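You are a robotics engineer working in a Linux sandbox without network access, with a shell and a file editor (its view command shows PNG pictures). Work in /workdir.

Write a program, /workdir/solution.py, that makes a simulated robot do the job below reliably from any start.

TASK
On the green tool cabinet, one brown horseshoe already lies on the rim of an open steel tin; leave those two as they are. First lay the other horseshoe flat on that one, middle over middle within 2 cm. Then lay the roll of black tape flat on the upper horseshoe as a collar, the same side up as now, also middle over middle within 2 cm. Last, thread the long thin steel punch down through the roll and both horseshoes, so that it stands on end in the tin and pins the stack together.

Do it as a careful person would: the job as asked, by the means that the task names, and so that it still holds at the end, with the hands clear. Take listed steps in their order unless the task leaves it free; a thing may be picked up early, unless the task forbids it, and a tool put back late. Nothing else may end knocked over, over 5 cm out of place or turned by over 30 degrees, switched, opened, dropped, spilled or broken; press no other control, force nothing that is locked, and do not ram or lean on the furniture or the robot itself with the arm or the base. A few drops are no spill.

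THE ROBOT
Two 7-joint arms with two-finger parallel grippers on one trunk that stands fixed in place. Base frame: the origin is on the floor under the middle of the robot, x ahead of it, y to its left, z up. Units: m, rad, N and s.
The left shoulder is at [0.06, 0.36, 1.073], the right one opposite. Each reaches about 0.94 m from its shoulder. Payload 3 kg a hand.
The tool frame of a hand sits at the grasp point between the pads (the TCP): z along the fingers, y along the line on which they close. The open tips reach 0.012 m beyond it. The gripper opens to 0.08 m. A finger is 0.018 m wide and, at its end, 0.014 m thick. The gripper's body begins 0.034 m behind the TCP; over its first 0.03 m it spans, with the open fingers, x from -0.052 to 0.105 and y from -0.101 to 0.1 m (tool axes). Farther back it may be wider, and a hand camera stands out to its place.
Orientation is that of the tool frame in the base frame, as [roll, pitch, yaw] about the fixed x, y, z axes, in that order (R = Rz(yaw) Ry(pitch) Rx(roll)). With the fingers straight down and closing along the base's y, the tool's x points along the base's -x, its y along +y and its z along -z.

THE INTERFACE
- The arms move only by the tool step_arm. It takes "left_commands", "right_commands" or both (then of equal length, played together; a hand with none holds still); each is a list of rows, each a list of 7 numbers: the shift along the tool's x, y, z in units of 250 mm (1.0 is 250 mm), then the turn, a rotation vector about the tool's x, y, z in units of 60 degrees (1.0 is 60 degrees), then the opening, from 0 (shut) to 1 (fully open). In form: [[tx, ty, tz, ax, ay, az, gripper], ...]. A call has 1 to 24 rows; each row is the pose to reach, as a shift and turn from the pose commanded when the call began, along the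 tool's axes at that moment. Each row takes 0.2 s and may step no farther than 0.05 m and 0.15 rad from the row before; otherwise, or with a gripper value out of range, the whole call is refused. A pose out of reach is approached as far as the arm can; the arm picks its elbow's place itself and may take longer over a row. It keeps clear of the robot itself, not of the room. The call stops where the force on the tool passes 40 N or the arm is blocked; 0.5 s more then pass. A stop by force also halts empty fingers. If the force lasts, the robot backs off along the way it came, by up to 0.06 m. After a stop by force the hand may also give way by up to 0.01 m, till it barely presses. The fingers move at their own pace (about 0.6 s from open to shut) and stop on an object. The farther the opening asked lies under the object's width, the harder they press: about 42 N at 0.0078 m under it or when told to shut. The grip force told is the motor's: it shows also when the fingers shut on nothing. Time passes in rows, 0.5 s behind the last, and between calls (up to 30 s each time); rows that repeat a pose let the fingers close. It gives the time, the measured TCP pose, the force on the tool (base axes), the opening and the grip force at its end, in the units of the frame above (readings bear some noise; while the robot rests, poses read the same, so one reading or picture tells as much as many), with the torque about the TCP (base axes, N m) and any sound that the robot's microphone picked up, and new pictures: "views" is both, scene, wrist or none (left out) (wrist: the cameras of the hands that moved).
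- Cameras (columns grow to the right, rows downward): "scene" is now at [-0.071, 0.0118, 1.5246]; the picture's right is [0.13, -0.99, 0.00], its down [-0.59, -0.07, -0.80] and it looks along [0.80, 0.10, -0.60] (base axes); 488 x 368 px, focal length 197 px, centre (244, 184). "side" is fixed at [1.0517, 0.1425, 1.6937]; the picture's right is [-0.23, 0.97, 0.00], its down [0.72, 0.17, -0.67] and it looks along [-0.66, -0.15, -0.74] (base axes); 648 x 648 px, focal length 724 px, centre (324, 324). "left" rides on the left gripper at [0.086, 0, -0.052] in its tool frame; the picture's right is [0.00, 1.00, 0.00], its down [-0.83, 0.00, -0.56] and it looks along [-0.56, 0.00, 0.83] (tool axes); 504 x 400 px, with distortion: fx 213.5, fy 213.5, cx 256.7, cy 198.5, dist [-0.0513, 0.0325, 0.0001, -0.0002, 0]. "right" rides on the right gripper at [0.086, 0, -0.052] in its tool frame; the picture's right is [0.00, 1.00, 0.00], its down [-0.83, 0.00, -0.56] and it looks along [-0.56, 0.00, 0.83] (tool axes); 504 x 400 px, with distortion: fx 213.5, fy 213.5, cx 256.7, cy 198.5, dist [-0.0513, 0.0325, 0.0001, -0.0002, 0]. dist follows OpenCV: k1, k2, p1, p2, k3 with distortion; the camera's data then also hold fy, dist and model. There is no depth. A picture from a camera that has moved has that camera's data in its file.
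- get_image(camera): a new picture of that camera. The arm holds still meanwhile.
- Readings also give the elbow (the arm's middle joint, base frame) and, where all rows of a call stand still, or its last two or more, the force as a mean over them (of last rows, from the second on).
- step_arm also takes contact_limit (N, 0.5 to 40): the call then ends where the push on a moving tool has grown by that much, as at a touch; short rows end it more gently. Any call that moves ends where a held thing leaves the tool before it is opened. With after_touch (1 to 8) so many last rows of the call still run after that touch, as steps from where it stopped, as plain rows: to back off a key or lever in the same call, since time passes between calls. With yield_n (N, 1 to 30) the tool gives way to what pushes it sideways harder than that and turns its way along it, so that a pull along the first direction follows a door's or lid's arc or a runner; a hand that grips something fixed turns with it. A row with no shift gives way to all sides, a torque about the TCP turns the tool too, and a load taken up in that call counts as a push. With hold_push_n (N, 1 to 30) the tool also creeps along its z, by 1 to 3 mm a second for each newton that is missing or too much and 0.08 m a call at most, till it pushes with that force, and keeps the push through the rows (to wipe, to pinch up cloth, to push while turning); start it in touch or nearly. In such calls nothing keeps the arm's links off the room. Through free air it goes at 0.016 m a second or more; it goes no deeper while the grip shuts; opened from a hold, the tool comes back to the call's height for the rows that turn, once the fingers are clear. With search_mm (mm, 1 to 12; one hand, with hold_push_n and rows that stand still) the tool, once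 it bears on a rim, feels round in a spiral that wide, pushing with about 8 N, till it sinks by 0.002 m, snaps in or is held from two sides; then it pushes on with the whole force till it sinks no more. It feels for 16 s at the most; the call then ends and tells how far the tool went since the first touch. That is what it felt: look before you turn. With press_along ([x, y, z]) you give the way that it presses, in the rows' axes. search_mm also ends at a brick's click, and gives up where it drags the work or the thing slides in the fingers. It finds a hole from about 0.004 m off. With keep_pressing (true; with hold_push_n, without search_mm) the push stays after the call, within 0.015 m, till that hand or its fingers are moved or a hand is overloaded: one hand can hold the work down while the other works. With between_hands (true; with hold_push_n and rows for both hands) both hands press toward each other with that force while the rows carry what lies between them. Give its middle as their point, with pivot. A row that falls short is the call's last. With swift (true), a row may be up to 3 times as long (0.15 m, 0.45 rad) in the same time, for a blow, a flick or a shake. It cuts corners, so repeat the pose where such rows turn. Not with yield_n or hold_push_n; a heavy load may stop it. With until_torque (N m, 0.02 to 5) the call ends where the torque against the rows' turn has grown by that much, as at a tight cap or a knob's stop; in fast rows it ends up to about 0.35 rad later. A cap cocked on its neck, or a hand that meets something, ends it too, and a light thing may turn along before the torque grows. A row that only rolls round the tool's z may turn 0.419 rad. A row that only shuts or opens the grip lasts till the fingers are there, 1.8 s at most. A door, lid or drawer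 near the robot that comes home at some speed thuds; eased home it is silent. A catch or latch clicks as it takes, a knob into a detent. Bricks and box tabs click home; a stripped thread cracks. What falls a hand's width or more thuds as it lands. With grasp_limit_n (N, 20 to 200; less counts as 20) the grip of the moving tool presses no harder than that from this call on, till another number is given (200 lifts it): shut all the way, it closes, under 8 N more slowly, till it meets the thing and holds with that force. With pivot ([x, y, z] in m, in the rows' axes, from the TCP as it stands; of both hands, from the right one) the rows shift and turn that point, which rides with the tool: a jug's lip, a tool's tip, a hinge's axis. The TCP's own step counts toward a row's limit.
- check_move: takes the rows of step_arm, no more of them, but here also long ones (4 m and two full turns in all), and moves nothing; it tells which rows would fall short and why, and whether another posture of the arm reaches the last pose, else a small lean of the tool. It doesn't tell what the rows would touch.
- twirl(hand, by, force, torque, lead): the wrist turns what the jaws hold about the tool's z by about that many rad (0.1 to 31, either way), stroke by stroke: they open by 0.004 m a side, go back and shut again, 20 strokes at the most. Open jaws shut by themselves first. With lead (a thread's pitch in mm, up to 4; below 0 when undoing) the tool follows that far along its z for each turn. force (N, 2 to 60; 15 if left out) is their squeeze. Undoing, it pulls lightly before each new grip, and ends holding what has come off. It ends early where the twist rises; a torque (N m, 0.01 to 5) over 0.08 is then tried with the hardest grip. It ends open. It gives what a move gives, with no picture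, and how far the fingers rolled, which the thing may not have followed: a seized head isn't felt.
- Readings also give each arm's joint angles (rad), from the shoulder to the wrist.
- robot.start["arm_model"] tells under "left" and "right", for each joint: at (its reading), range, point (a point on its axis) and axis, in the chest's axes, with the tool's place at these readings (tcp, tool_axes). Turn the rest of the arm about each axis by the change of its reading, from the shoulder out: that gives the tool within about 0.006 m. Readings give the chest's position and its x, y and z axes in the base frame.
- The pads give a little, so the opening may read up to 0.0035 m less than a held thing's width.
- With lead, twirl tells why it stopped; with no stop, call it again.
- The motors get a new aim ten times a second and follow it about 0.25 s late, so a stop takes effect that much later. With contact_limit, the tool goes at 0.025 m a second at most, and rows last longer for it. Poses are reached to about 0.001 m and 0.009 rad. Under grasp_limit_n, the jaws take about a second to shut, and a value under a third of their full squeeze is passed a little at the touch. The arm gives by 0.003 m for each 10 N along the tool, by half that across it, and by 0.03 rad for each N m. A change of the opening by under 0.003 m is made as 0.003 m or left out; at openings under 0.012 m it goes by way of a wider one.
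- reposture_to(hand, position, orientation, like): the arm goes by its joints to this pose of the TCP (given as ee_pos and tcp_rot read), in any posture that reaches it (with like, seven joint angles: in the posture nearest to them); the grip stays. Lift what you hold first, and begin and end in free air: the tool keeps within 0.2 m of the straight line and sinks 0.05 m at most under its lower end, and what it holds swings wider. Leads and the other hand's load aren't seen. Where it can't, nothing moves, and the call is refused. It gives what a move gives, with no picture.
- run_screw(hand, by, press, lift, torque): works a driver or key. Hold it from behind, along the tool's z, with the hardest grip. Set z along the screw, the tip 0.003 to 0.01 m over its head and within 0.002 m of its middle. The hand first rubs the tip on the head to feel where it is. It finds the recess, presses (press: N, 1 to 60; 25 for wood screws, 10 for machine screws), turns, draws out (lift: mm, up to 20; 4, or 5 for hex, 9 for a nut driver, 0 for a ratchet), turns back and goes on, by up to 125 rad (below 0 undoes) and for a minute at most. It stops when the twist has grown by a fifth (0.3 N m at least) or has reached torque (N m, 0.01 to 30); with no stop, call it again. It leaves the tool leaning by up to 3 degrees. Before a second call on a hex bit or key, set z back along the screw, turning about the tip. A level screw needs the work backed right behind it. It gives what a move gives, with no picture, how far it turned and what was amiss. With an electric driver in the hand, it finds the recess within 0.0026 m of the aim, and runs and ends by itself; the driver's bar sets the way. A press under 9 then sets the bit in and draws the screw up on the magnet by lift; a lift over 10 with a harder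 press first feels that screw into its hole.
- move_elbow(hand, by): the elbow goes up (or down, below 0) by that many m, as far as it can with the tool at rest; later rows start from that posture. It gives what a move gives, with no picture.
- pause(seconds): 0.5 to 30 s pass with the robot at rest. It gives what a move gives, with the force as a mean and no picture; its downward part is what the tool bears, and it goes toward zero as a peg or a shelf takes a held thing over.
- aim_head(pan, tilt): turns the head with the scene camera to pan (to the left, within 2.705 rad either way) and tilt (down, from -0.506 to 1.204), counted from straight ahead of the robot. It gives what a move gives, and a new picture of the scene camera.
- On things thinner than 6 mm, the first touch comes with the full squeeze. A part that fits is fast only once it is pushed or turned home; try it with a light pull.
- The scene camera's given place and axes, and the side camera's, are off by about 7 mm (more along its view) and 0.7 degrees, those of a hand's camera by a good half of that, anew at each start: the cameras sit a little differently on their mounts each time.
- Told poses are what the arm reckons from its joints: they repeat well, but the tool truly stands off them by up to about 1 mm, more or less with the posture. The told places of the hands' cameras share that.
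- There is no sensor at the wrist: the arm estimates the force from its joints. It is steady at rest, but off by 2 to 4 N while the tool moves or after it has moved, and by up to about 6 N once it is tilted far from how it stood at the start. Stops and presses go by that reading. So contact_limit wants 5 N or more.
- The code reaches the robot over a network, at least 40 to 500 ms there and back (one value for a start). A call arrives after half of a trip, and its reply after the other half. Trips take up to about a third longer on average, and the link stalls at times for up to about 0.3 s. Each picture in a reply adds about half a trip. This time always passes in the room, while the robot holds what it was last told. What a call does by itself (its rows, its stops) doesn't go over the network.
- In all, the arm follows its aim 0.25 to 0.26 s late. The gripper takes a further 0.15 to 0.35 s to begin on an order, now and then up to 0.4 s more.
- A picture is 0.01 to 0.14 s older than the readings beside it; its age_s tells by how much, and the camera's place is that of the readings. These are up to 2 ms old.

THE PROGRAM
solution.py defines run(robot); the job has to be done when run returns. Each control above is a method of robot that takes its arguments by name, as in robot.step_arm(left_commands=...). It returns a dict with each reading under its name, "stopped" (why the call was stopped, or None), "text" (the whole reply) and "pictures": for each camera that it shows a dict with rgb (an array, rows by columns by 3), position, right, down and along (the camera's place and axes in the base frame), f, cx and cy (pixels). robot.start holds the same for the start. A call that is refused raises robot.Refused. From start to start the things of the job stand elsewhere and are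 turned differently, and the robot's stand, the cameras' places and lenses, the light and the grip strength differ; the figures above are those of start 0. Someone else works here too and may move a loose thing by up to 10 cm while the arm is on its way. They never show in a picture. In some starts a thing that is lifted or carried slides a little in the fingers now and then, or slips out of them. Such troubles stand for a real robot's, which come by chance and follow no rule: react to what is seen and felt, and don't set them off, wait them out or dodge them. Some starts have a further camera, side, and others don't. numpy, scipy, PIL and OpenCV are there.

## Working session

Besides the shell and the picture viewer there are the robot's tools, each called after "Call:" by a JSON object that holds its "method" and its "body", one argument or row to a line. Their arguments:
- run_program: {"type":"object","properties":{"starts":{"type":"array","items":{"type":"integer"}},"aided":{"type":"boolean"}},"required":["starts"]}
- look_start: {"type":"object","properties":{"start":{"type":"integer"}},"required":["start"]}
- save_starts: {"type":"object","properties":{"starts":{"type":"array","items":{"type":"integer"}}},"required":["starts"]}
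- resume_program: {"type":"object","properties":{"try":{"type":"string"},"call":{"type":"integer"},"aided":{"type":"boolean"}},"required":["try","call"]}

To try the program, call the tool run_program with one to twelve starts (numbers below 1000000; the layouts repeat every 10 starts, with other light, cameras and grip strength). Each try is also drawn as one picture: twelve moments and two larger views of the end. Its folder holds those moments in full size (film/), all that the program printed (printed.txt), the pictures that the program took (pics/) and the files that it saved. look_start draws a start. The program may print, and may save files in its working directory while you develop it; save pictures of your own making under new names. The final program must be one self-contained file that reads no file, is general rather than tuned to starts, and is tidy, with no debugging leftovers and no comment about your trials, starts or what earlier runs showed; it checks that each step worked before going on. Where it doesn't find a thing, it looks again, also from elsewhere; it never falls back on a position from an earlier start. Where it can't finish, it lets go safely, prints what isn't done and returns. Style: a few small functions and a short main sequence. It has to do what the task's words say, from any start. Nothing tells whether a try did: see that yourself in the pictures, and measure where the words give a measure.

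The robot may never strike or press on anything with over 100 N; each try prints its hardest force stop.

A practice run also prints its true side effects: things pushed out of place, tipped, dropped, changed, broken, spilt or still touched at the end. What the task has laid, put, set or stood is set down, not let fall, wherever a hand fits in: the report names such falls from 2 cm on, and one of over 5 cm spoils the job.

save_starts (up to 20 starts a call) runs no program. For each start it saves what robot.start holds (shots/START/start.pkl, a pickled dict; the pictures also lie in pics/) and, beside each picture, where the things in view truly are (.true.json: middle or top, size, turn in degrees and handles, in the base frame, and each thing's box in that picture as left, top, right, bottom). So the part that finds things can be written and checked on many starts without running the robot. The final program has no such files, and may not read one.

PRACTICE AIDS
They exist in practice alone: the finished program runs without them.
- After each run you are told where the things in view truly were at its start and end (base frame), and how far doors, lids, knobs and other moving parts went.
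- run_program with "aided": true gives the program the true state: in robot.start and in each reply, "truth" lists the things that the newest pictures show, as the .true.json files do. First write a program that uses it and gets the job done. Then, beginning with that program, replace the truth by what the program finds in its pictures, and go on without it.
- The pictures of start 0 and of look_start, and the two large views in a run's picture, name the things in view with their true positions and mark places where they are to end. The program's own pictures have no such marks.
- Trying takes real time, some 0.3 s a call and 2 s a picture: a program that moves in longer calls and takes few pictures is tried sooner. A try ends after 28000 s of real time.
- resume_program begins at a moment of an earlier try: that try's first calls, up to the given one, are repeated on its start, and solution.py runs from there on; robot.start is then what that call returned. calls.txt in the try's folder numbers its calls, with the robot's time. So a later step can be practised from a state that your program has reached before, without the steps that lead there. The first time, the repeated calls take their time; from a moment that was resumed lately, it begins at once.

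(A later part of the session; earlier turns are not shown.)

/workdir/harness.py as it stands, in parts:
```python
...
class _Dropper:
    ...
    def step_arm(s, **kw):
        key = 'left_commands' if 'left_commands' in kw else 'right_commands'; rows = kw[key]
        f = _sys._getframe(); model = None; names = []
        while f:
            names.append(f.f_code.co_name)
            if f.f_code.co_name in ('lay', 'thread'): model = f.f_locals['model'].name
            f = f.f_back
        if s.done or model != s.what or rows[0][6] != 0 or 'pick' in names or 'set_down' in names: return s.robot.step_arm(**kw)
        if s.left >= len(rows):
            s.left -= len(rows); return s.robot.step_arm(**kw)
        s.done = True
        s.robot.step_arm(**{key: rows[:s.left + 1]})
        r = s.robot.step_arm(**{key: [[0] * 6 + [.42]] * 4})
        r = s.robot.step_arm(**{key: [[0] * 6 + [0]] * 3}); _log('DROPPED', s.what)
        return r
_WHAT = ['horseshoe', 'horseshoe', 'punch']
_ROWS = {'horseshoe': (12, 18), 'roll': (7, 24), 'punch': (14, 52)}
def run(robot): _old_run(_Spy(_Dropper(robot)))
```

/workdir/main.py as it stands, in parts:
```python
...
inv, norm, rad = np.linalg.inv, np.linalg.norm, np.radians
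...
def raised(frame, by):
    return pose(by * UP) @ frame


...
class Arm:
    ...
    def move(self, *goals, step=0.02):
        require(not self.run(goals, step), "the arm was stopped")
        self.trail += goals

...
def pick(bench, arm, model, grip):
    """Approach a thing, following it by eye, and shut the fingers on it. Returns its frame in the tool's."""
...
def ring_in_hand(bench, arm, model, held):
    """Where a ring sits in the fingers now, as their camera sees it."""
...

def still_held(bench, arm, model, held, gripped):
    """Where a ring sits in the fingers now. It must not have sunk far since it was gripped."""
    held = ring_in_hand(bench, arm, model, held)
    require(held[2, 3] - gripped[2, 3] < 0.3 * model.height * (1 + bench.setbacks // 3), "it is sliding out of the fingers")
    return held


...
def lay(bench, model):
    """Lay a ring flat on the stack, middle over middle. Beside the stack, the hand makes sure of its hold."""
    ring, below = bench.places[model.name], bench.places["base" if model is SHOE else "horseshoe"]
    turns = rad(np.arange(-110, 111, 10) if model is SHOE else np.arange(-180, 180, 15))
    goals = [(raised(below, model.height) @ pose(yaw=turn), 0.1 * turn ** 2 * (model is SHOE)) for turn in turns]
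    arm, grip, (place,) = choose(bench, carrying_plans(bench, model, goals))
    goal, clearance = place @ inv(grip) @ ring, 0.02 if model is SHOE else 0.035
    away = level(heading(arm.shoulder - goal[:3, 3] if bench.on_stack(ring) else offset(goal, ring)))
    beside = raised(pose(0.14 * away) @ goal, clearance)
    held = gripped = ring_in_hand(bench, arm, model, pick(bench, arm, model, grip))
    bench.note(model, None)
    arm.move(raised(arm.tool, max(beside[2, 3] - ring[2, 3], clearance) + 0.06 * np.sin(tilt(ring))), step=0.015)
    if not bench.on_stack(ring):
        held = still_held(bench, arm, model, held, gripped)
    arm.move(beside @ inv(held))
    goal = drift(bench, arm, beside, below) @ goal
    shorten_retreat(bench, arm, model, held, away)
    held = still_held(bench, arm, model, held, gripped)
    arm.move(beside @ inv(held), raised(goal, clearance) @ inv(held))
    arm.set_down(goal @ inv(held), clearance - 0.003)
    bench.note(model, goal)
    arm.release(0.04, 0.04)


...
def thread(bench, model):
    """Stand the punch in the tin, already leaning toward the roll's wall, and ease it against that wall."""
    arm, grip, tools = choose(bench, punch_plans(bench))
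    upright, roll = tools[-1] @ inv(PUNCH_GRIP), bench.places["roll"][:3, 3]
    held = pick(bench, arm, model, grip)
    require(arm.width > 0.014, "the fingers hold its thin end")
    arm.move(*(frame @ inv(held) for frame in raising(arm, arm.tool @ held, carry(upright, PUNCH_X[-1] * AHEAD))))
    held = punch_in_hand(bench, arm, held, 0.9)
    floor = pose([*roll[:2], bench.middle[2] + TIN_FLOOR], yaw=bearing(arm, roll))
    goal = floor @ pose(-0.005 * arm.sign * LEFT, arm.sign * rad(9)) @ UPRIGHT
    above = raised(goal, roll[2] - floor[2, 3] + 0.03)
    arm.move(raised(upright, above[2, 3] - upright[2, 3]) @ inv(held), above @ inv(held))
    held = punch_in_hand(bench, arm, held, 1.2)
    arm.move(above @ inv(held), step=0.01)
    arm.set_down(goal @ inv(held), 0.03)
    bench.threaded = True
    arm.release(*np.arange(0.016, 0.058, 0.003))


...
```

```bash
cd /workdir; python summ.py '013*'; for r in runs/013*; do echo $r $(grep -h 'ring_in_hand' $r/log.txt | sed -E "s/.*\('(.).*'dz ([-0-9.]+)'.*/\1\2/" | tr '\n' ' '); done
```

```text
013_start25 Done: th rlr shoe 0/9 z1.032 roll 3 z1.060 punch 26 z1.057 lean 14
013_start41 Done: th rll shoe 1/10 z1.032 roll 3 z1.060 punch 25 z1.058 lean 12
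013_start42 Done: th rll shoe 0/11 z1.032 roll 2 z1.060 punch 28 z1.057 lean 12
013_start45 Done: th rllr shoe 1/10 z1.032 roll 2 z1.060 punch 24 z1.057 lean 13 68:it slipped out of the fing@lay/move
013_start53 Done: th rll shoe 1/8 z1.032 roll 1 z1.060 punch 24 z1.057 lean 13
013_start62 Done: th rrll shoe 2/13 z1.032 roll 2 z1.060 punch 26 z1.057 lean 13 45:it is sliding out of the f@lay/still_held
013_start64 Done: th llll shoe 1/11 z1.032 roll 2 z1.060 punch 27 z1.057 lean 13 46:it is sliding out of the f@lay/still_held 57:it is not to be seen@
013_start65 Done: th rrlr shoe 0/9 z1.032 roll 3 z1.060 punch 26 z1.057 lean 13 45:it is sliding out of the f@lay/still_held
013_start66 Done: th lll shoe 2/9 z1.032 roll 2 z1.060 punch 25 z1.058 lean 12
013_start67 Done: th llll shoe 2/6 z1.032 roll 1 z1.060 punch 23 z1.057 lean 12 48:it is sliding out of the f@lay/still_held
013_start68 Done: th rll shoe 2/1 z1.032 roll 2 z1.060 punch 23 z1.057 lean 13
013_start74 Done: th lllll shoe 1/11 z1.032 roll 5 z1.060 punch 32 z1.058 lean 11 46:it is sliding out of the f@lay/still_held 88:it has moved@lay/pick
runs/013_start25 43 r look<ring_in_hand<lay 81.5 [0.6768, -0.1898, 0.9738] [-3.129, 0.001, -2.534] F [0.3, -0.6, -0.8] w 0.0208 q [0.351, 0.372, -0.087, 1.826, 0.026, 0.942, -0.353] h0.3 45 r look<ring_in_hand<still_held<lay 84.0 [0.6785, -0.1898, 1.0625] [-3.14, 0.0, -2.532] F [-0.7, -0.5, -3.0] w 0.0208 q [0.342, 0.29, -0.082, 1.705, 0.024, 1.147, -0.356] h1.4 48 r look<ring_in_hand<still_held<lay 87.8 [0.6717, -0.1625, 1.0625] [-3.119, 0.002, -1.195] F [2.6, 0.9, -4.4] w 0.0208 q [0.243, 0.281, 0.077, 1.723, -0.021, 1.115, -1.621] h-0.5 67 l look<ring_in_hand<lay 128.9 [0.7361, 0.1319, 0.9961] [3.14, 0.484, 1.986] F [-1.6, -0.2, 1.5] w 0.0208 q [-0.024, 0.466, 0.339, 1.756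, 0.365, 0.663, -1.157] r0.0 69 l look<ring_in_hand<still_held<lay 131.8 [0.7362, 0.1323, 1.1071] [3.14, 0.485, 1.984] F [-0.3, -0.5, -2.6] w 0.0205 q [-0.033, 0.351, 0.333, 1.635, 0.335, 0.887, -1.07] r0.0 72 l look<ring_in_hand<still_held<lay 133.5 [0.7272, 0.1165, 1.1075] [3.138, 0.482, 1.874] F [-0.3, 0.6, -1.5] w 0.0205 q [-0.033, 0.361, 0.358, 1.616, 0.339, 0.934, -1.15] r0.0
runs/013_start41 43 r look<ring_in_hand<lay 81.2 [0.5979, -0.1985, 0.9726] [3.139, 0.002, -2.293] F [1.0, 1.1, 0.4] w 0.0201 q [0.391, 0.159, -0.103, 2.136, 0.024, 0.846, -0.572] h1.1 45 r look<ring_in_hand<still_held<lay 83.6 [0.5976, -0.1985, 1.0606] [3.137, 0.003, -2.292] F [0.9, 1.0, -2.0] w 0.0201 q [0.386, 0.051, -0.098, 2.035, 0.012, 1.058, -0.567] h0.3 48 r look<ring_in_hand<still_held<lay 87.0 [0.6484, -0.1405, 1.0619] [-3.138, -0.016, -0.981] F [0.0, 0.0, -2.9] w 0.0201 q [0.351, 0.244, 0.012, 1.772, -0.019, 1.119, -1.791] h0.0 67 l look<ring_in_hand<lay 128.1 [0.7467, 0.1911, 0.9923] [-3.14, -0.005, 1.078] F [-1.8, -2.3, 0.1] w 0.0173 q [-0.091, 0.606, 0.433, 1.461, -0.272, 1.133, -1.672] r0.0 69 l look<ring_in_hand<still_held<lay 130.7 [0.7463, 0.1917, 1.1025] [-3.135, -0.007, 1.078] F [-1.2, -0.7, -3.0] w 0.0173 q [-0.073, 0.55, 0.449, 1.26, -0.239, 1.386, -1.702] r-0.5 72 l look<ring_in_hand<still_held<lay 132.2 [0.7432, 0.1758, 1.1031] [-3.14, 0.0, 1.122] F [-0.3, -0.2, -4.2] w 0.0173 q [-0.054, 0.55, 0.449, 1.26, -0.232, 1.382, -1.641] r0.5
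runs/013_start42 43 r look<ring_in_hand<lay 86.7 [0.479, -0.1276, 0.9733] [3.138, 0.0, -3.119] F [0.2, 1.2, 1.5] w 0.0209 q [0.232, -0.068, 0.274, 2.423, 0.031, 0.784, 0.461] h2.2 45 r look<ring_in_hand<still_held<lay 89.5 [0.4792, -0.1282, 1.0613] [3.135, -0.002, -3.119] F [0.7, 1.3, -1.4] w 0.0209 q [0.234, -0.201, 0.26, 2.316, 0.068, 1.019, 0.429] h-0.4 48 r look<ring_in_hand<still_held<lay 92.6 [0.5464, -0.0933, 1.0638] [3.136, -0.009, 2.74] F [1.0, 0.9, -2.9] w 0.0209 q [0.209, 0.03, 0.291, 2.053, 0.002, 1.061, 0.901] h0.2 67 l look<ring_in_hand<lay 136.7 [0.5951, 0.286, 0.9915] [3.14, 0.002, 1.487] F [-0.3, 0.4, 2.3] w 0.0203 q [0.168, 0.072, -0.031, 2.199, 0.005, 0.871, -1.522] r-0.4 69 l look<ring_in_hand<still_held<lay 139.9 [0.595, 0.2869, 1.1022] [-3.136, 0.002, 1.487] F [0.4, -0.3, -2.6] w 0.0203 q [0.164, -0.044, -0.028, 2.037, 0.0, 1.152, -1.518] r0.0 72 l look<ring_in_hand<still_held<lay 143.5 [0.5893, 0.1006, 1.1025] [3.131, 0.016, 1.45] F [-0.6, -0.1, -1.6] w 0.0203 q [0.321, 0.096, 0.136, 1.869, -0.002, 1.162, -1.232] r-0.1
runs/013_start45 43 r look<ring_in_hand<lay 78.3 [0.6756, -0.1907, 0.974] [-3.138, 0.002, -2.507] F [-1.0, 0.3, 4.4] w 0.0208 q [0.267, 0.367, 0.002, 1.829, -0.003, 0.942, -0.365] h0.0 45 r look<ring_in_hand<still_held<lay 80.6 [0.6759, -0.1913, 1.0613] [-3.14, 0.002, -2.507] F [1.0, 0.6, -4.8] w 0.0206 q [0.262, 0.279, 0.007, 1.723, -0.003, 1.138, -0.367] h0.2 48 r look<ring_in_hand<still_held<lay 84.0 [0.6738, -0.1633, 1.0622] [-3.129, 0.003, -1.168] F [-0.6, 1.0, -4.2] w 0.0206 q [0.166, 0.297, 0.161, 1.703, -0.047, 1.133, -1.634] h-0.3 67 l look<ring_in_hand<lay 124.5 [0.7385, 0.1289, 0.9945] [3.141, 0.49, 2.045] F [-2.7, 1.5, -0.3] w 0.021 q [0.086, 0.456, 0.223, 1.761, 0.438, 0.639, -1.143] r0.0 86 l look<ring_in_hand<lay 164.7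 [0.7743, 0.199, 0.9952] [-3.14, -0.489, 0.08] F [-1.3, 0.3, -1.7] w 0.0206 q [-0.209, 0.511, 0.489, 1.763, -0.728, 0.543, -2.328] r1.3 88 l look<ring_in_hand<still_held<lay 167.4 [0.774, 0.1994, 1.1061] [-3.14, -0.494, 0.082] F [-1.8, 0.5, -3.0] w 0.0206 q [-0.271, 0.386, 0.59, 1.679, -0.557, 0.726, -2.482] r-0.4 91 l look<ring_in_hand<still_held<lay 169.0 [0.764, 0.1798, 1.1081] [-3.126, -0.494, 0.211] F [-2.7, 2.0, -4.8] w 0.0206 q [-0.183, 0.375, 0.546, 1.66, -0.621, 0.808, -2.278] r0.1
runs/013_start53 43 r look<ring_in_hand<lay 90.8 [0.6588, -0.1937, 0.9741] [-3.136, -0.003, -1.292] F [-0.4, -1.7, 1.1] w 0.0201 q [0.438, 0.321, -0.18, 1.904, 0.068, 0.918, -1.623] h0.5 45 r look<ring_in_hand<still_held<lay 93.8 [0.6586, -0.1937, 1.0613] [3.136, -0.003, -1.29] F [-0.7, -0.2, -3.6] w 0.0201 q [0.431, 0.234, -0.175, 1.791, 0.04, 1.126, -1.607] h0.1 48 r look<ring_in_hand<still_held<lay 96.2 [0.6707, -0.1459, 1.063] [-3.126, 0.005, -1.269] F [-1.1, -2.4, -3.2] w 0.0201 q [0.459, 0.3, -0.138, 1.695, 0.051, 1.133, -1.567] h0.1 67 l look<ring_in_hand<lay 142.9 [0.7682, 0.1896, 0.995] [3.136, 0.481, 1.831] F [2.9, -0.2, -0.3] w 0.0211 q [-0.154, 0.564, 0.382, 1.597, 0.321, 0.834, -1.353] r0.0 69 l look<ring_in_hand<still_held<lay 146.4 [0.7676, 0.1898, 1.106] [3.137, 0.483, 1.829] F [3.2, -0.2, -1.9] w 0.0208 q [-0.161, 0.466, 0.386, 1.459, 0.305, 1.052, -1.267] r0.0 72 l look<ring_in_hand<still_held<lay 149.0 [0.7436, 0.1301, 1.1061] [3.137, 0.48, 1.902] F [2.8, 0.0, -2.9] w 0.0208 q [-0.082, 0.403, 0.396, 1.567, 0.295, 0.937, -1.121] r0.0
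runs/013_start62 43 r look<ring_in_hand<lay 81.3 [0.479, -0.1286, 0.9738] [-3.133, 0.0, -3.102] F [0.5, 1.2, 1.4] w 0.0208 q [0.202, -0.07, 0.304, 2.423, 0.019, 0.791, 0.452] h-0.3 45 r look<ring_in_hand<still_held<lay 83.9 [0.4786, -0.1295, 1.0609] [3.14, 0.0, -3.1] F [0.8, -1.1, -4.0] w 0.0208 q [0.206, -0.204, 0.284, 2.318, 0.07, 1.021, 0.408] h5.6 66 r look<ring_in_hand<lay 125.6 [0.481, -0.1279, 0.9735] [3.138, 0.0, 3.107] F [0.4, 1.1, 1.0] w 0.0208 q [0.248, -0.065, 0.255, 2.419, 0.026, 0.784, 0.518] h1.2 68 r look<ring_in_hand<still_held<lay 128.2 [0.4807, -0.1282, 1.0612] [3.136, 0.0, 3.106] F [1.5, 0.3, -3.2] w 0.0208 q [0.25, -0.195, 0.243, 2.313, 0.059, 1.018, 0.492] h-0.8 71 r look<ring_in_hand<still_held<lay 130.4 [0.5468, -0.0909, 1.0625] [3.133, 0.0, 2.667] F [-1.4, -0.4, -3.6] w 0.0208 q [0.229, 0.031, 0.276, 2.056, -0.005, 1.047, 0.983] h-0.3 90 l look<ring_in_hand<lay 172.2 [0.5946, 0.2873, 0.9917] [-3.142, -0.005, 1.506] F [0.7, -0.5, 1.6] w 0.0205 q [0.187, 0.07, -0.051, 2.199, -0.002, 0.873, -1.499] r0.2 92 l look<ring_in_hand<still_held<lay 175.1 [0.595, 0.2877, 1.1028] [-3.138, -0.005, 1.506] F [-1.0, 0.2, -2.6] w 0.0205 q [0.183, -0.045, -0.047, 2.039, -0.007, 1.154, -1.496] r0.0 95 l look<ring_in_hand<still_held<lay 178.4 [0.5864, 0.1066, 1.102] [3.129, -0.005, 1.397] F [-0.3, 1.6, -3.2] w 0.0205 q [0.337, 0.082, 0.119, 1.887, -0.019, 1.162, -1.283] r-0.3
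runs/013_start64 44 l look<ring_in_hand<lay 94.7 [0.4516, -0.1122, 0.9745] [3.137, 0.001, 0.459] F [2.9, 1.9, 1.4] w 0.0199 q [0.449, 0.326, 0.461, 1.934, -0.176, 0.916, -1.688] h-1.8 46 l look<ring_in_hand<still_held<lay 97.5 [0.4514, -0.1115, 1.0617] [-3.14, -0.002, 0.454] F [1.3, 1.4, -3.3] w 0.0198 q [0.429, 0.227, 0.487, 1.829, -0.119, 1.115, -1.731] h3.0 74 l look<ring_in_hand<lay 166.5 [0.4503, -0.1117, 0.9802] [-3.11, 0.072, 0.361] F [2.8, 1.0, -1.0] w 0.02 q [0.267, 0.384, 0.656, 1.878, -0.204, 1.016, -1.775] h1.1 76 l look<ring_in_hand<still_held<lay 169.3 [0.4497, -0.1122, 1.0684] [-3.105, 0.07, 0.361] F [2.1, 1.4, -3.5] w 0.02 q [0.246, 0.29, 0.691, 1.761, -0.134, 1.215, -1.812] h0.2 79 l look<ring_in_hand<still_held<lay 173.2 [0.5302, -0.0485, 1.0626] [3.137, -0.007, 1.541] F [0.9, 1.4, -2.9] w 0.02 q [0.262, 0.262, 0.501, 1.784, -0.147, 1.133, -0.789] h0.3 98 l look<ring_in_hand<lay 215.3 [0.4532, 0.2948, 0.992] [-3.136, 0.0, 2.555] F [0.9, 0.8, 0.5] w 0.0194 q [0.035, -0.342, 0.129, 2.653, 0.065, 0.833, -0.475] r0.2 100 l look<ring_in_hand<still_held<lay 218.5 [0.4532, 0.2952, 1.1028] [-3.132, 0.0, 2.553] F [0.9, 0.0, -2.6] w 0.0192 q [0.01, -0.485, 0.133, 2.47, 0.079, 1.159, -0.49] r0.5 103 l look<ring_in_hand<still_held<lay 222.3 [0.5651, 0.1277, 1.1027] [3.135, -0.005, 2.276] F [0.7, 1.9, -2.2] w 0.0192 q [0.129, 0.003, 0.305, 1.981, -0.01, 1.159, -0.428] r-0.3
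runs/013_start65 43 r look<ring_in_hand<lay 84.2 [0.6777, -0.19, 0.9748] [-3.14, 0.002, -2.541] F [0.9, -0.5, 0.9] w 0.0208 q [0.248, 0.372, 0.023, 1.819, -0.012, 0.949, -0.323] h1.0 45 r look<ring_in_hand<still_held<lay 86.8 [0.6776, -0.19, 1.0626] [3.138, 0.0, -2.541] F [0.6, -0.8, -3.8] w 0.0208 q [0.243, 0.288, 0.03, 1.709, -0.005, 1.147, -0.328] h3.4 66 r look<ring_in_hand<lay 127.8 [0.6773, -0.189, 0.9749] [-3.136, 0.003, -2.433] F [-0.2, -1.3, 3.3] w 0.0208 q [0.098, 0.375, 0.192, 1.822, -0.089, 0.948, -0.38] h1.0 68 r look<ring_in_hand<still_held<lay 130.4 [0.677, -0.1886, 1.0622] [3.14, 0.002, -2.433] F [1.3, -0.7, -3.0] w 0.0208 q [0.091, 0.29, 0.202, 1.712, -0.059, 1.143, -0.4] h-0.6 71 r look<ring_in_hand<still_held<lay 134.0 [0.6738, -0.1636, 1.0634] [-3.133, 0.011, -1.194] F [0.3, -1.1, -2.3] w 0.0208 q [0.005, 0.311, 0.342, 1.696, -0.101, 1.145, -1.574] h-0.1 90 l look<ring_in_hand<lay 176.0 [0.7387, 0.1273, 0.9951] [3.136, 0.485, 2.074] F [-1.6, 1.5, -0.5] w 0.0208 q [-0.03, 0.468, 0.36, 1.775, 0.321, 0.6, -1.037] r0.0 92 l look<ring_in_hand<still_held<lay 179.0 [0.7386, 0.1277, 1.1065] [3.141, 0.483, 2.075] F [-1.1, 0.8, -4.7] w 0.0208 q [-0.037, 0.349, 0.354, 1.651, 0.295, 0.833, -0.955] r0.0 95 l look<ring_in_hand<still_held<lay 180.9 [0.7282, 0.111, 1.1057] [3.134, 0.487, 1.967] F [-0.5, 3.1, -4.1] w 0.0208 q [-0.042, 0.351, 0.384, 1.651, 0.311, 0.859, -1.044] r0.0
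runs/013_start66 43 l look<ring_in_hand<lay 85.2 [0.5905, -0.1128, 0.9727] [3.138, 0.003, 0.759] F [0.3, -0.4, 2.0] w 0.0203 q [0.37, 0.644, 0.464, 1.466, -0.302, 1.101, -1.492] h1.4 45 l look<ring_in_hand<still_held<lay 87.8 [0.5904, -0.1134, 1.061] [-3.14, 0.002, 0.757] F [-0.9, 0.7, -1.5] w 0.02 q [0.375, 0.581, 0.487, 1.332, -0.267, 1.293, -1.518] h-0.4 48 l look<ring_in_hand<still_held<lay 90.9 [0.6168, 0.0137, 1.0613] [3.135, 0.011, 1.642] F [-1.2, 0.1, 0.1] w 0.02 q [0.257, 0.347, 0.346, 1.651, -0.122, 1.152, -0.867] h0.0 67 l look<ring_in_hand<lay 130.5 [0.457, 0.2829, 0.9909] [3.138, 0.005, 2.712] F [-1.6, -1.3, 2.1] w 0.019 q [0.035, -0.326, 0.161, 2.642, 0.066, 0.815, -0.288] r-0.2 69 l look<ring_in_hand<still_held<lay 133.4 [0.4566, 0.2826, 1.1012] [3.14, 0.005, 2.712] F [-1.5, -1.4, -1.5] w 0.0182 q [0.042, -0.473, 0.136, 2.466, 0.066, 1.14, -0.293] r1.1 72 l look<ring_in_hand<still_held<lay 136.1 [0.5716, 0.1923, 1.1026] [3.133, 0.016, 2.871] F [0.2, -1.0, -1.2] w 0.0182 q [0.052, -0.059, 0.262, 2.058, 0.007, 1.127, 0.04] r0.2
runs/013_start67 43 l look<ring_in_hand<lay 95.3 [0.5796, -0.1692, 0.9728] [-3.138, 0.0, 1.087] F [-1.2, 0.6, 0.1] w 0.0211 q [0.415, 0.794, 0.567, 1.255, -0.419, 1.213, -1.063] h-1.2 45 l look<ring_in_hand<still_held<lay 98.5 [0.5801, -0.1697, 1.0607] [-3.13, 0.0, 1.082] F [-1.7, -0.9, -2.7] w 0.0211 q [0.45, 0.757, 0.578, 1.077, -0.386, 1.419, -1.1] h0.4 48 l look<ring_in_hand<still_held<lay 102.2 [0.6404, -0.0087, 1.0595] [3.136, 0.009, 1.086] F [-1.8, -0.4, -1.0] w 0.0209 q [0.106, 0.508, 0.585, 1.48, -0.279, 1.232, -1.333] h8.1 69 l look<ring_in_hand<lay 153.1 [0.6254, -0.0468, 0.9724] [-3.14, 0.005, 1.02] F [0.0, 0.6, 0.6] w 0.0211 q [0.003, 0.714, 0.808, 1.522, -0.541, 1.143, -1.203] h-1.7 71 l look<ring_in_hand<still_held<lay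 156.2 [0.6258, -0.047, 1.0592] [-3.135, 0.003, 1.017] F [0.1, -0.6, -2.4] w 0.0211 q [0.012, 0.639, 0.841, 1.4, -0.471, 1.318, -1.25] h0.3 74 l look<ring_in_hand<still_held<lay 158.8 [0.6405, -0.009, 1.0595] [3.14, 0.019, 1.077] F [-0.5, -0.1, -1.7] w 0.0211 q [-0.075, 0.593, 0.841, 1.468, -0.431, 1.272, -1.26] h0.3 93 l look<ring_in_hand<lay 206.2 [0.5752, 0.3548, 0.9914] [3.141, -0.004, 1.332] F [-0.8, 0.2, 0.8] w 0.0205 q [-0.37, 0.003, 0.382, 2.286, -0.007, 0.852, -1.796] r-0.8 95 l look<ring_in_hand<still_held<lay 209.8 [0.5749, 0.3551, 1.1027] [-3.136, -0.003, 1.331] F [0.3, 0.2, -2.9] w 0.0205 q [-0.457, -0.133, 0.45, 2.122, 0.058, 1.141, -1.847] r0.3 98 l look<ring_in_hand<still_held<lay 213.0 [0.6328, 0.2396, 1.1023] [3.138, -0.003, 1.216] F [-1.6, 0.4, -2.5] w 0.0205 q [-0.328, 0.106, 0.557, 1.874, -0.065, 1.175, -1.674] r-0.5
runs/013_start68 43 r look<ring_in_hand<lay 80.0 [0.6298, -0.1709, 0.9737] [3.14, 0.0, 2.789] F [0.8, 0.0, 0.4] w 0.0221 q [0.237, 0.262, 0.087, 1.988, -0.028, 0.892, 0.691] h0.1 45 r look<ring_in_hand<still_held<lay 82.5 [0.6293, -0.1715, 1.0621] [3.141, 0.0, 2.787] F [-0.1, -1.3, -3.2] w 0.0221 q [0.234, 0.162, 0.091, 1.883, -0.017, 1.096, 0.684] h0.4 48 r look<ring_in_hand<still_held<lay 84.1 [0.6295, -0.1606, 1.0622] [3.14, -0.019, 2.787] F [0.3, -0.6, -1.2] w 0.0221 q [0.241, 0.182, 0.098, 1.855, -0.005, 1.119, 0.696] h-0.2 67 l look<ring_in_hand<lay 124.8 [0.6512, 0.2312, 0.9929] [-3.14, -0.003, 1.297] F [-2.0, -0.7, -0.2] w 0.0202 q [0.017, 0.255, 0.209, 1.948, -0.068, 0.946, -1.585] r0.4 69 l look<ring_in_hand<still_held<lay 127.8 [0.6506, 0.231, 1.1041] [-3.135, -0.001, 1.297] F [0.3, -1.3, -2.7] w 0.0202 q [0.012, 0.157, 0.218, 1.784, -0.038, 1.21, -1.604] r0.3 72 l look<ring_in_hand<still_held<lay 129.8 [0.6468, 0.178, 1.1036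] [3.14, 0.0, 1.295] F [0.5, 0.0, -4.1] w 0.0202 q [0.066, 0.185, 0.253, 1.754, -0.049, 1.208, -1.513] r-0.8
runs/013_start74 44 l look<ring_in_hand<lay 88.0 [0.451, -0.1119, 0.9743] [3.141, 0.005, 0.459] F [-0.1, -0.2, 0.2] w 0.02 q [0.389, 0.339, 0.525, 1.93, -0.202, 0.929, -1.67] h-3.0 46 l look<ring_in_hand<still_held<lay 90.7 [0.4503, -0.1119, 1.0623] [-3.136, 0.004, 0.457] F [1.6, 0.5, -4.7] w 0.0198 q [0.368, 0.236, 0.555, 1.824, -0.133, 1.124, -1.716] h5.7 68 l look<ring_in_hand<lay 139.4 [0.4487, -0.1136, 0.9738] [-3.14, 0.001, 0.401] F [1.9, 0.2, -1.4] w 0.0203 q [0.283, 0.365, 0.648, 1.929, -0.269, 0.937, -1.679] h-3.6 70 l look<ring_in_hand<still_held<lay 142.8 [0.4486, -0.1129, 1.062] [-3.14, 0.001, 0.401] F [2.3, 1.0, -2.2] w 0.0203 q [0.251, 0.253, 0.688, 1.829, -0.176, 1.122, -1.74] h-0.1 73 l look<ring_in_hand<still_held<lay 146.2 [0.5299, -0.048, 1.0574] [3.129, -0.082, 1.531] F [-0.6, -0.1, -2.7] w 0.0203 q [0.291, 0.291, 0.496, 1.747, -0.223, 1.19, -0.752] h-0.2 105 l look<ring_in_hand<lay 216.4 [0.476, 0.3058, 0.993] [3.141, -0.002, 1.096] F [1.2, 0.9, 0.7] w 0.0179 q [0.267, -0.279, -0.138, 2.592, -0.052, 0.827, -1.876] r0.7 107 l look<ring_in_hand<still_held<lay 219.4 [0.4758, 0.3066, 1.1037] [-3.138, 0.0, 1.094] F [0.1, -0.5, -3.9] w 0.0179 q [0.237, -0.415, -0.098, 2.414, -0.045, 1.147, -1.881] r0.2 110 l look<ring_in_hand<still_held<lay 223.1 [0.5636, 0.1777, 1.1058] [3.142, 0.006, 1.218] F [0.6, -0.4, -3.0] w 0.0174 q [0.316, -0.061, 0.03, 2.049, 0.009, 1.154, -1.581] r0.4
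```

```bash
cd /workdir; cat key.sh; for s in 62 64 65 67 74; do echo == $s; awk '/choose/{c++} c==1' runs/013_start$s/log.txt | grep -E "T horseshoe|\* ring_in_hand|TROUBLE|\* inspect|STOP" | cut -c1-170 | head -16; done
```

```text
#!/bin/bash
# key.sh run [from] [to]: the key lines of a log
awk -v a=${2:-0} -v b=${3:-9999} '/^[0-9]+ /{n=$1} n>=a && n<=b' $1/log.txt | sed -E 's/ \[[-0-9., ]*\] \[[-0-9., ]*\] F \[[-0-9., ]*\]//; s/ q \[[-0-9., ]*\]//; s/ cpu [0-9.]*//; s/, 0.0, 0.0,/,/; s/STOP stopped in row ([0-9]+) \([a-z]* hand\): (.{22}).*/STOP\1 \2/; s/ +/ /g' | grep -v "survey<\|make_room\|calibrate<\| look<\|every row" | cut -c1-${W:-150}
== 62
== 64
== 65
== 67
== 74
```

```bash
cd /workdir; grep -c . runs/013_start62/log.txt; grep -n "choose" runs/013_start62/log.txt | cut -c1-120; for s in 62 64 65 67 74; do echo == $s; ./key.sh runs/013_start$s 40 58 | grep -E "T horseshoe|\* ring_in_hand|TROUBLE|\* inspect|STOP" | cut -c1-150 | head -16; done
```

```text
215
49:34 l move<travel<park<choose<lay 71.7 [0.4501, 0.3519, 1.342] [3.136, 0.274, 2.365] F [1.1, 1.9, -0.3] w 0.0799 q [0.
51:   * choose ('right', [477.6, -129.0, 973.1, -180.0, 0.0, -177.9], [646.7, 7.0, 1041.1, 180.0, 0.0, 154.0]) cpu 0.6
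89:57 l move<travel<park<choose<lay 116.0 [0.4487, 0.3519, 1.3424] [3.135, 0.279, 2.36] F [0.5, 1.3, -1.4] w 0.0799 q [0
91:   * choose ('right', [478.9, -127.4, 973.1, 180.0, 0.0, 178.9], [646.7, 7.0, 1041.1, 180.0, 0.0, 154.0]) cpu 0.5
133:81 r move<travel<park<choose<lay 160.8 [0.4377, -0.3386, 1.3549] [3.138, 0.378, -2.178] F [2.9, 1.4, 0.1] w 0.0799 q
135:   * choose ('left', [592.9, 287.2, 991.6, -180.0, 0.0, 86.5], [581.2, -34.3, 1067.6, 180.0, 0.0, 79.8]) cpu 1.3
175:105 r move<travel<park<choose<thread 203.4 [0.437, -0.3382, 1.3531] [3.138, 0.386, -2.178] F [1.3, 0.9, -0.2] w 0.07
177:   * choose ('left', [444.0, 79.2, 976.1, 180.0, -35.0, 0.1], [557.0, 161.6, 1142.6, 180.0, 55.0, 122.7]) cpu 1.1
== 62
 T horseshoe [0.477, -0.175, 0.964] 42.0 0 inhand [ 3.8 -46.2 10.2]
 * ring_in_hand ('horseshoe', [-0.7, -50.6, 6.3, -179.8, 0.6, 50.3], 'dz -0.3')
 T horseshoe [0.477, -0.176, 1.045] 41.0 3 inhand [ 3.5 -46.4 15.8]
 * ring_in_hand ('horseshoe', [-1.2, -50.3, 11.9, 177.3, 1.7, 50.4], 'dz 5.6')
TROUBLE it is sliding out of the fingers ['lay', 'still_held']
 T horseshoe [0.477, -0.175, 0.989] 41.0 3 inhand [ 3.7 -46.4 15.9]
 T horseshoe [0.478, -0.175, 0.967] 41.0 3 inhand [ 3. -45.9 15.9]
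48 r set_down<put_back<recover<recover 90.7 w 0.0208 STOP8 the force on the tool 
 T horseshoe [0.477, -0.175, 0.964] 41.0 0 inhand [ 4.1 -45.7 14.4]
49 r recover<recover 92.0 w 0.0208 STOP3 the force on the tool 
 * inspect (['horseshoe', 'roll', 'punch'], {'base': [627, -42, 1028, 0, -4], 'horseshoe': [481, -180, 968, 0, 131], 'roll': [641, 284, 1008, 0, 77], 
== 64
 T horseshoe [0.465, -0.159, 0.964] 104.0 0 inhand [-8.7 47.8 10.7]
 * ring_in_hand ('horseshoe', [-0.1, 49.6, 4.4, -178.7, 1.0, -170.2], 'dz -1.8')
 T horseshoe [0.463, -0.159, 1.05] 101.0 2 inhand [-10.4 47.8 11.6]
 * ring_in_hand ('horseshoe', [-2.0, 49.2, 7.5, 177.9, 0.0, -168.4], 'dz 3.0')
TROUBLE it is sliding out of the fingers ['lay', 'still_held']
 T horseshoe [0.462, -0.161, 0.992] 101.0 3 inhand [-11.2 48. 13.8]
 T horseshoe [0.462, -0.161, 0.969] 100.0 5 inhand [-12.4 47.8 13.6]
49 l set_down<put_back<recover<recover 104.1 w 0.0196 STOP4 the force on the tool 
50 l recover<recover 105.5 w 0.0196 STOP3 the force on the tool 
 * inspect (['horseshoe', 'roll', 'punch'], {'base': [680, 45, 1029, 0, 4], 'horseshoe': None, 'roll': [478, 333, 1009, 0, 31], 'punch': [505, 78, 969
TROUBLE it is not to be seen []
== 65
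 T horseshoe [0.707, -0.225, 0.964] -2.0 0 inhand [ -4.4 -45.4 10.9]
 * ring_in_hand ('horseshoe', [-1.9, -51.2, 7.1, -179.4, -0.1, 128.5], 'dz 1.0')
 T horseshoe [0.707, -0.225, 1.048] -3.0 2 inhand [ -4.5 -45.5 14.4]
 * ring_in_hand ('horseshoe', [-1.8, -50.7, 10.5, -177.9, 1.0, 128.4], 'dz 3.4')
TROUBLE it is sliding out of the fingers ['lay', 'still_held']
 T horseshoe [0.708, -0.225, 0.99] -3.0 1 inhand [ -4.2 -45.7 14.8]
 T horseshoe [0.708, -0.225, 0.968] -3.0 2 inhand [ -5. -45.5 15.3]
48 r set_down<put_back<recover<recover 94.1 w 0.0208 STOP9 the force on the tool 
 T horseshoe [0.708, -0.225, 0.964] -3.0 0 inhand [ -5.1 -45.8 13.8]
49 r recover<recover 95.5 w 0.0208 STOP3 the force on the tool 
 * inspect (['horseshoe', 'roll', 'punch'], {'base': [744, -5, 1029, 0, -98], 'horseshoe': [706, -231, 969, 0, 88], 'roll': [776, 150, 1009, 0, 169], 
== 67
 T horseshoe [0.618, -0.194, 0.964] 100.0 0 inhand [-4.1 45.6 8.6]
 * ring_in_hand ('horseshoe', [-0.3, 52.3, 4.5, 179.8, -0.2, -129.7], 'dz -1.2')
 T horseshoe [0.618, -0.196, 1.051] 99.0 1 inhand [-5.4 45.9 9.2]
 * ring_in_hand ('horseshoe', [-0.8, 52.0, 5.0, 179.3, -0.2, -128.7], 'dz 0.4')
 T horseshoe [0.679, -0.034, 1.043] 100.0 3 inhand [-4.2 45.8 16.8]
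 * ring_in_hand ('horseshoe', [-0.2, 52.5, 13.0, 176.8, 1.1, -128.6], 'dz 8.1')
TROUBLE it is sliding out of the fingers ['lay', 'still_held']
 T horseshoe [0.665, -0.072, 0.986] 100.0 3 inhand [-5. 45.8 16.2]
 T horseshoe [0.665, -0.072, 0.965] 100.0 1 inhand [-5. 46.2 14.9]
51 l set_down<put_back<recover<recover 111.0 w 0.0209 STOP5 the force on the tool 
52 l recover<recover 112.5 w 0.0209 STOP3 the force on the tool 
== 74
 T horseshoe [0.465, -0.157, 0.964] 104.0 0 inhand [-7.4 46.6 10.4]
 * ring_in_hand ('horseshoe', [1.3, 50.2, 2.9, -177.2, 3.4, -171.9], 'dz -3.0')
 T horseshoe [0.462, -0.158, 1.05] 102.0 2 inhand [-9.8 46.6 12.1]
 * ring_in_hand ('horseshoe', [-3.8, 48.2, 8.6, 178.6, -1.3, -166.5], 'dz 5.7')
TROUBLE it is sliding out of the fingers ['lay', 'still_held']
 T horseshoe [0.463, -0.158, 0.992] 102.0 2 inhand [-9.8 46.3 12.5]
 T horseshoe [0.463, -0.159, 0.971] 101.0 3 inhand [-10.4 47.1 12.2]
49 l set_down<put_back<recover<recover 97.0 w 0.0198 STOP5 the force on the tool 
 T horseshoe [0.462, -0.159, 0.969] 101.0 5 inhand [-11.4 46.5 12.5]
50 l recover<recover 98.2 w 0.0198 STOP2 the force on the tool 
 * inspect (['horseshoe', 'roll', 'punch'], {'base': [681, 45, 1028, 0, 4], 'horseshoe': [467, -153, 968, 0, -171], 'roll': [479, 336, 1008, 0, 146], 
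```

```bash
cd /workdir; cp main.py main_v4.py; python - <<'E'
s=open('main.py').read()
def rep(a,b):
    global s
    assert s.count(a)==1,(s.count(a),a); s=s.replace(a,b)
rep('np.arange(-110, 111, 10)','np.arange(-80, 81, 10)')
rep('''def still_held(bench, arm, model, held, gripped):
    """Where a ring sits in the fingers now. It must not have sunk far since it was gripped."""''','''def still_held(bench, arm, model, held, depth):
    """Where a ring sits in the fingers now. It must not have sunk far under the depth at which it was gripped."""''')
rep('held[2, 3] - gripped[2, 3] <','held[2, 3] - depth <')
rep('''    held = gripped = ring_in_hand(bench, arm, model, pick(bench, arm, model, grip))
''','''    held = pick(bench, arm, model, grip)
    depth = max(held[2, 3], ring_in_hand(bench, arm, model, held)[2, 3])
''')
s=s.replace('model, held, gripped)','model, held, depth)')
open('main.py','w').write(s)
h=open('harness.py').read()
h=h.replace("_ROWS = {'horseshoe': (12, 18),","_ROWS = {'horseshoe': (1, 7),")
h=h.replace("model = f.f_locals['model'].name\n","model = f.f_locals['model'].name; line = f.f_lineno\n")
h=h.replace("        if s.left >= len(rows):","        if model == 'horseshoe' and not (line == _LINE and len(rows) > 5): return s.robot.step_arm(**kw)\n        if s.left >= len(rows):")
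n=[i for i,l in enumerate(s.split('\n'),1) if 'arm.move(beside @ inv(held), raised(goal' in l][0]
h=h.replace("_WHAT = [","_LINE = %d\n_WHAT = ["%n)
open('harness.py','w').write(h)
E
cat main.py debug.py harness.py > solution.py; tail -5 solution.py
```

```text
        return r
_LINE = 818
_WHAT = ['horseshoe', 'horseshoe', 'punch']
_ROWS = {'horseshoe': (1, 7), 'roll': (7, 24), 'punch': (14, 52)}
def run(robot): _old_run(_Spy(_Dropper(robot)))
```

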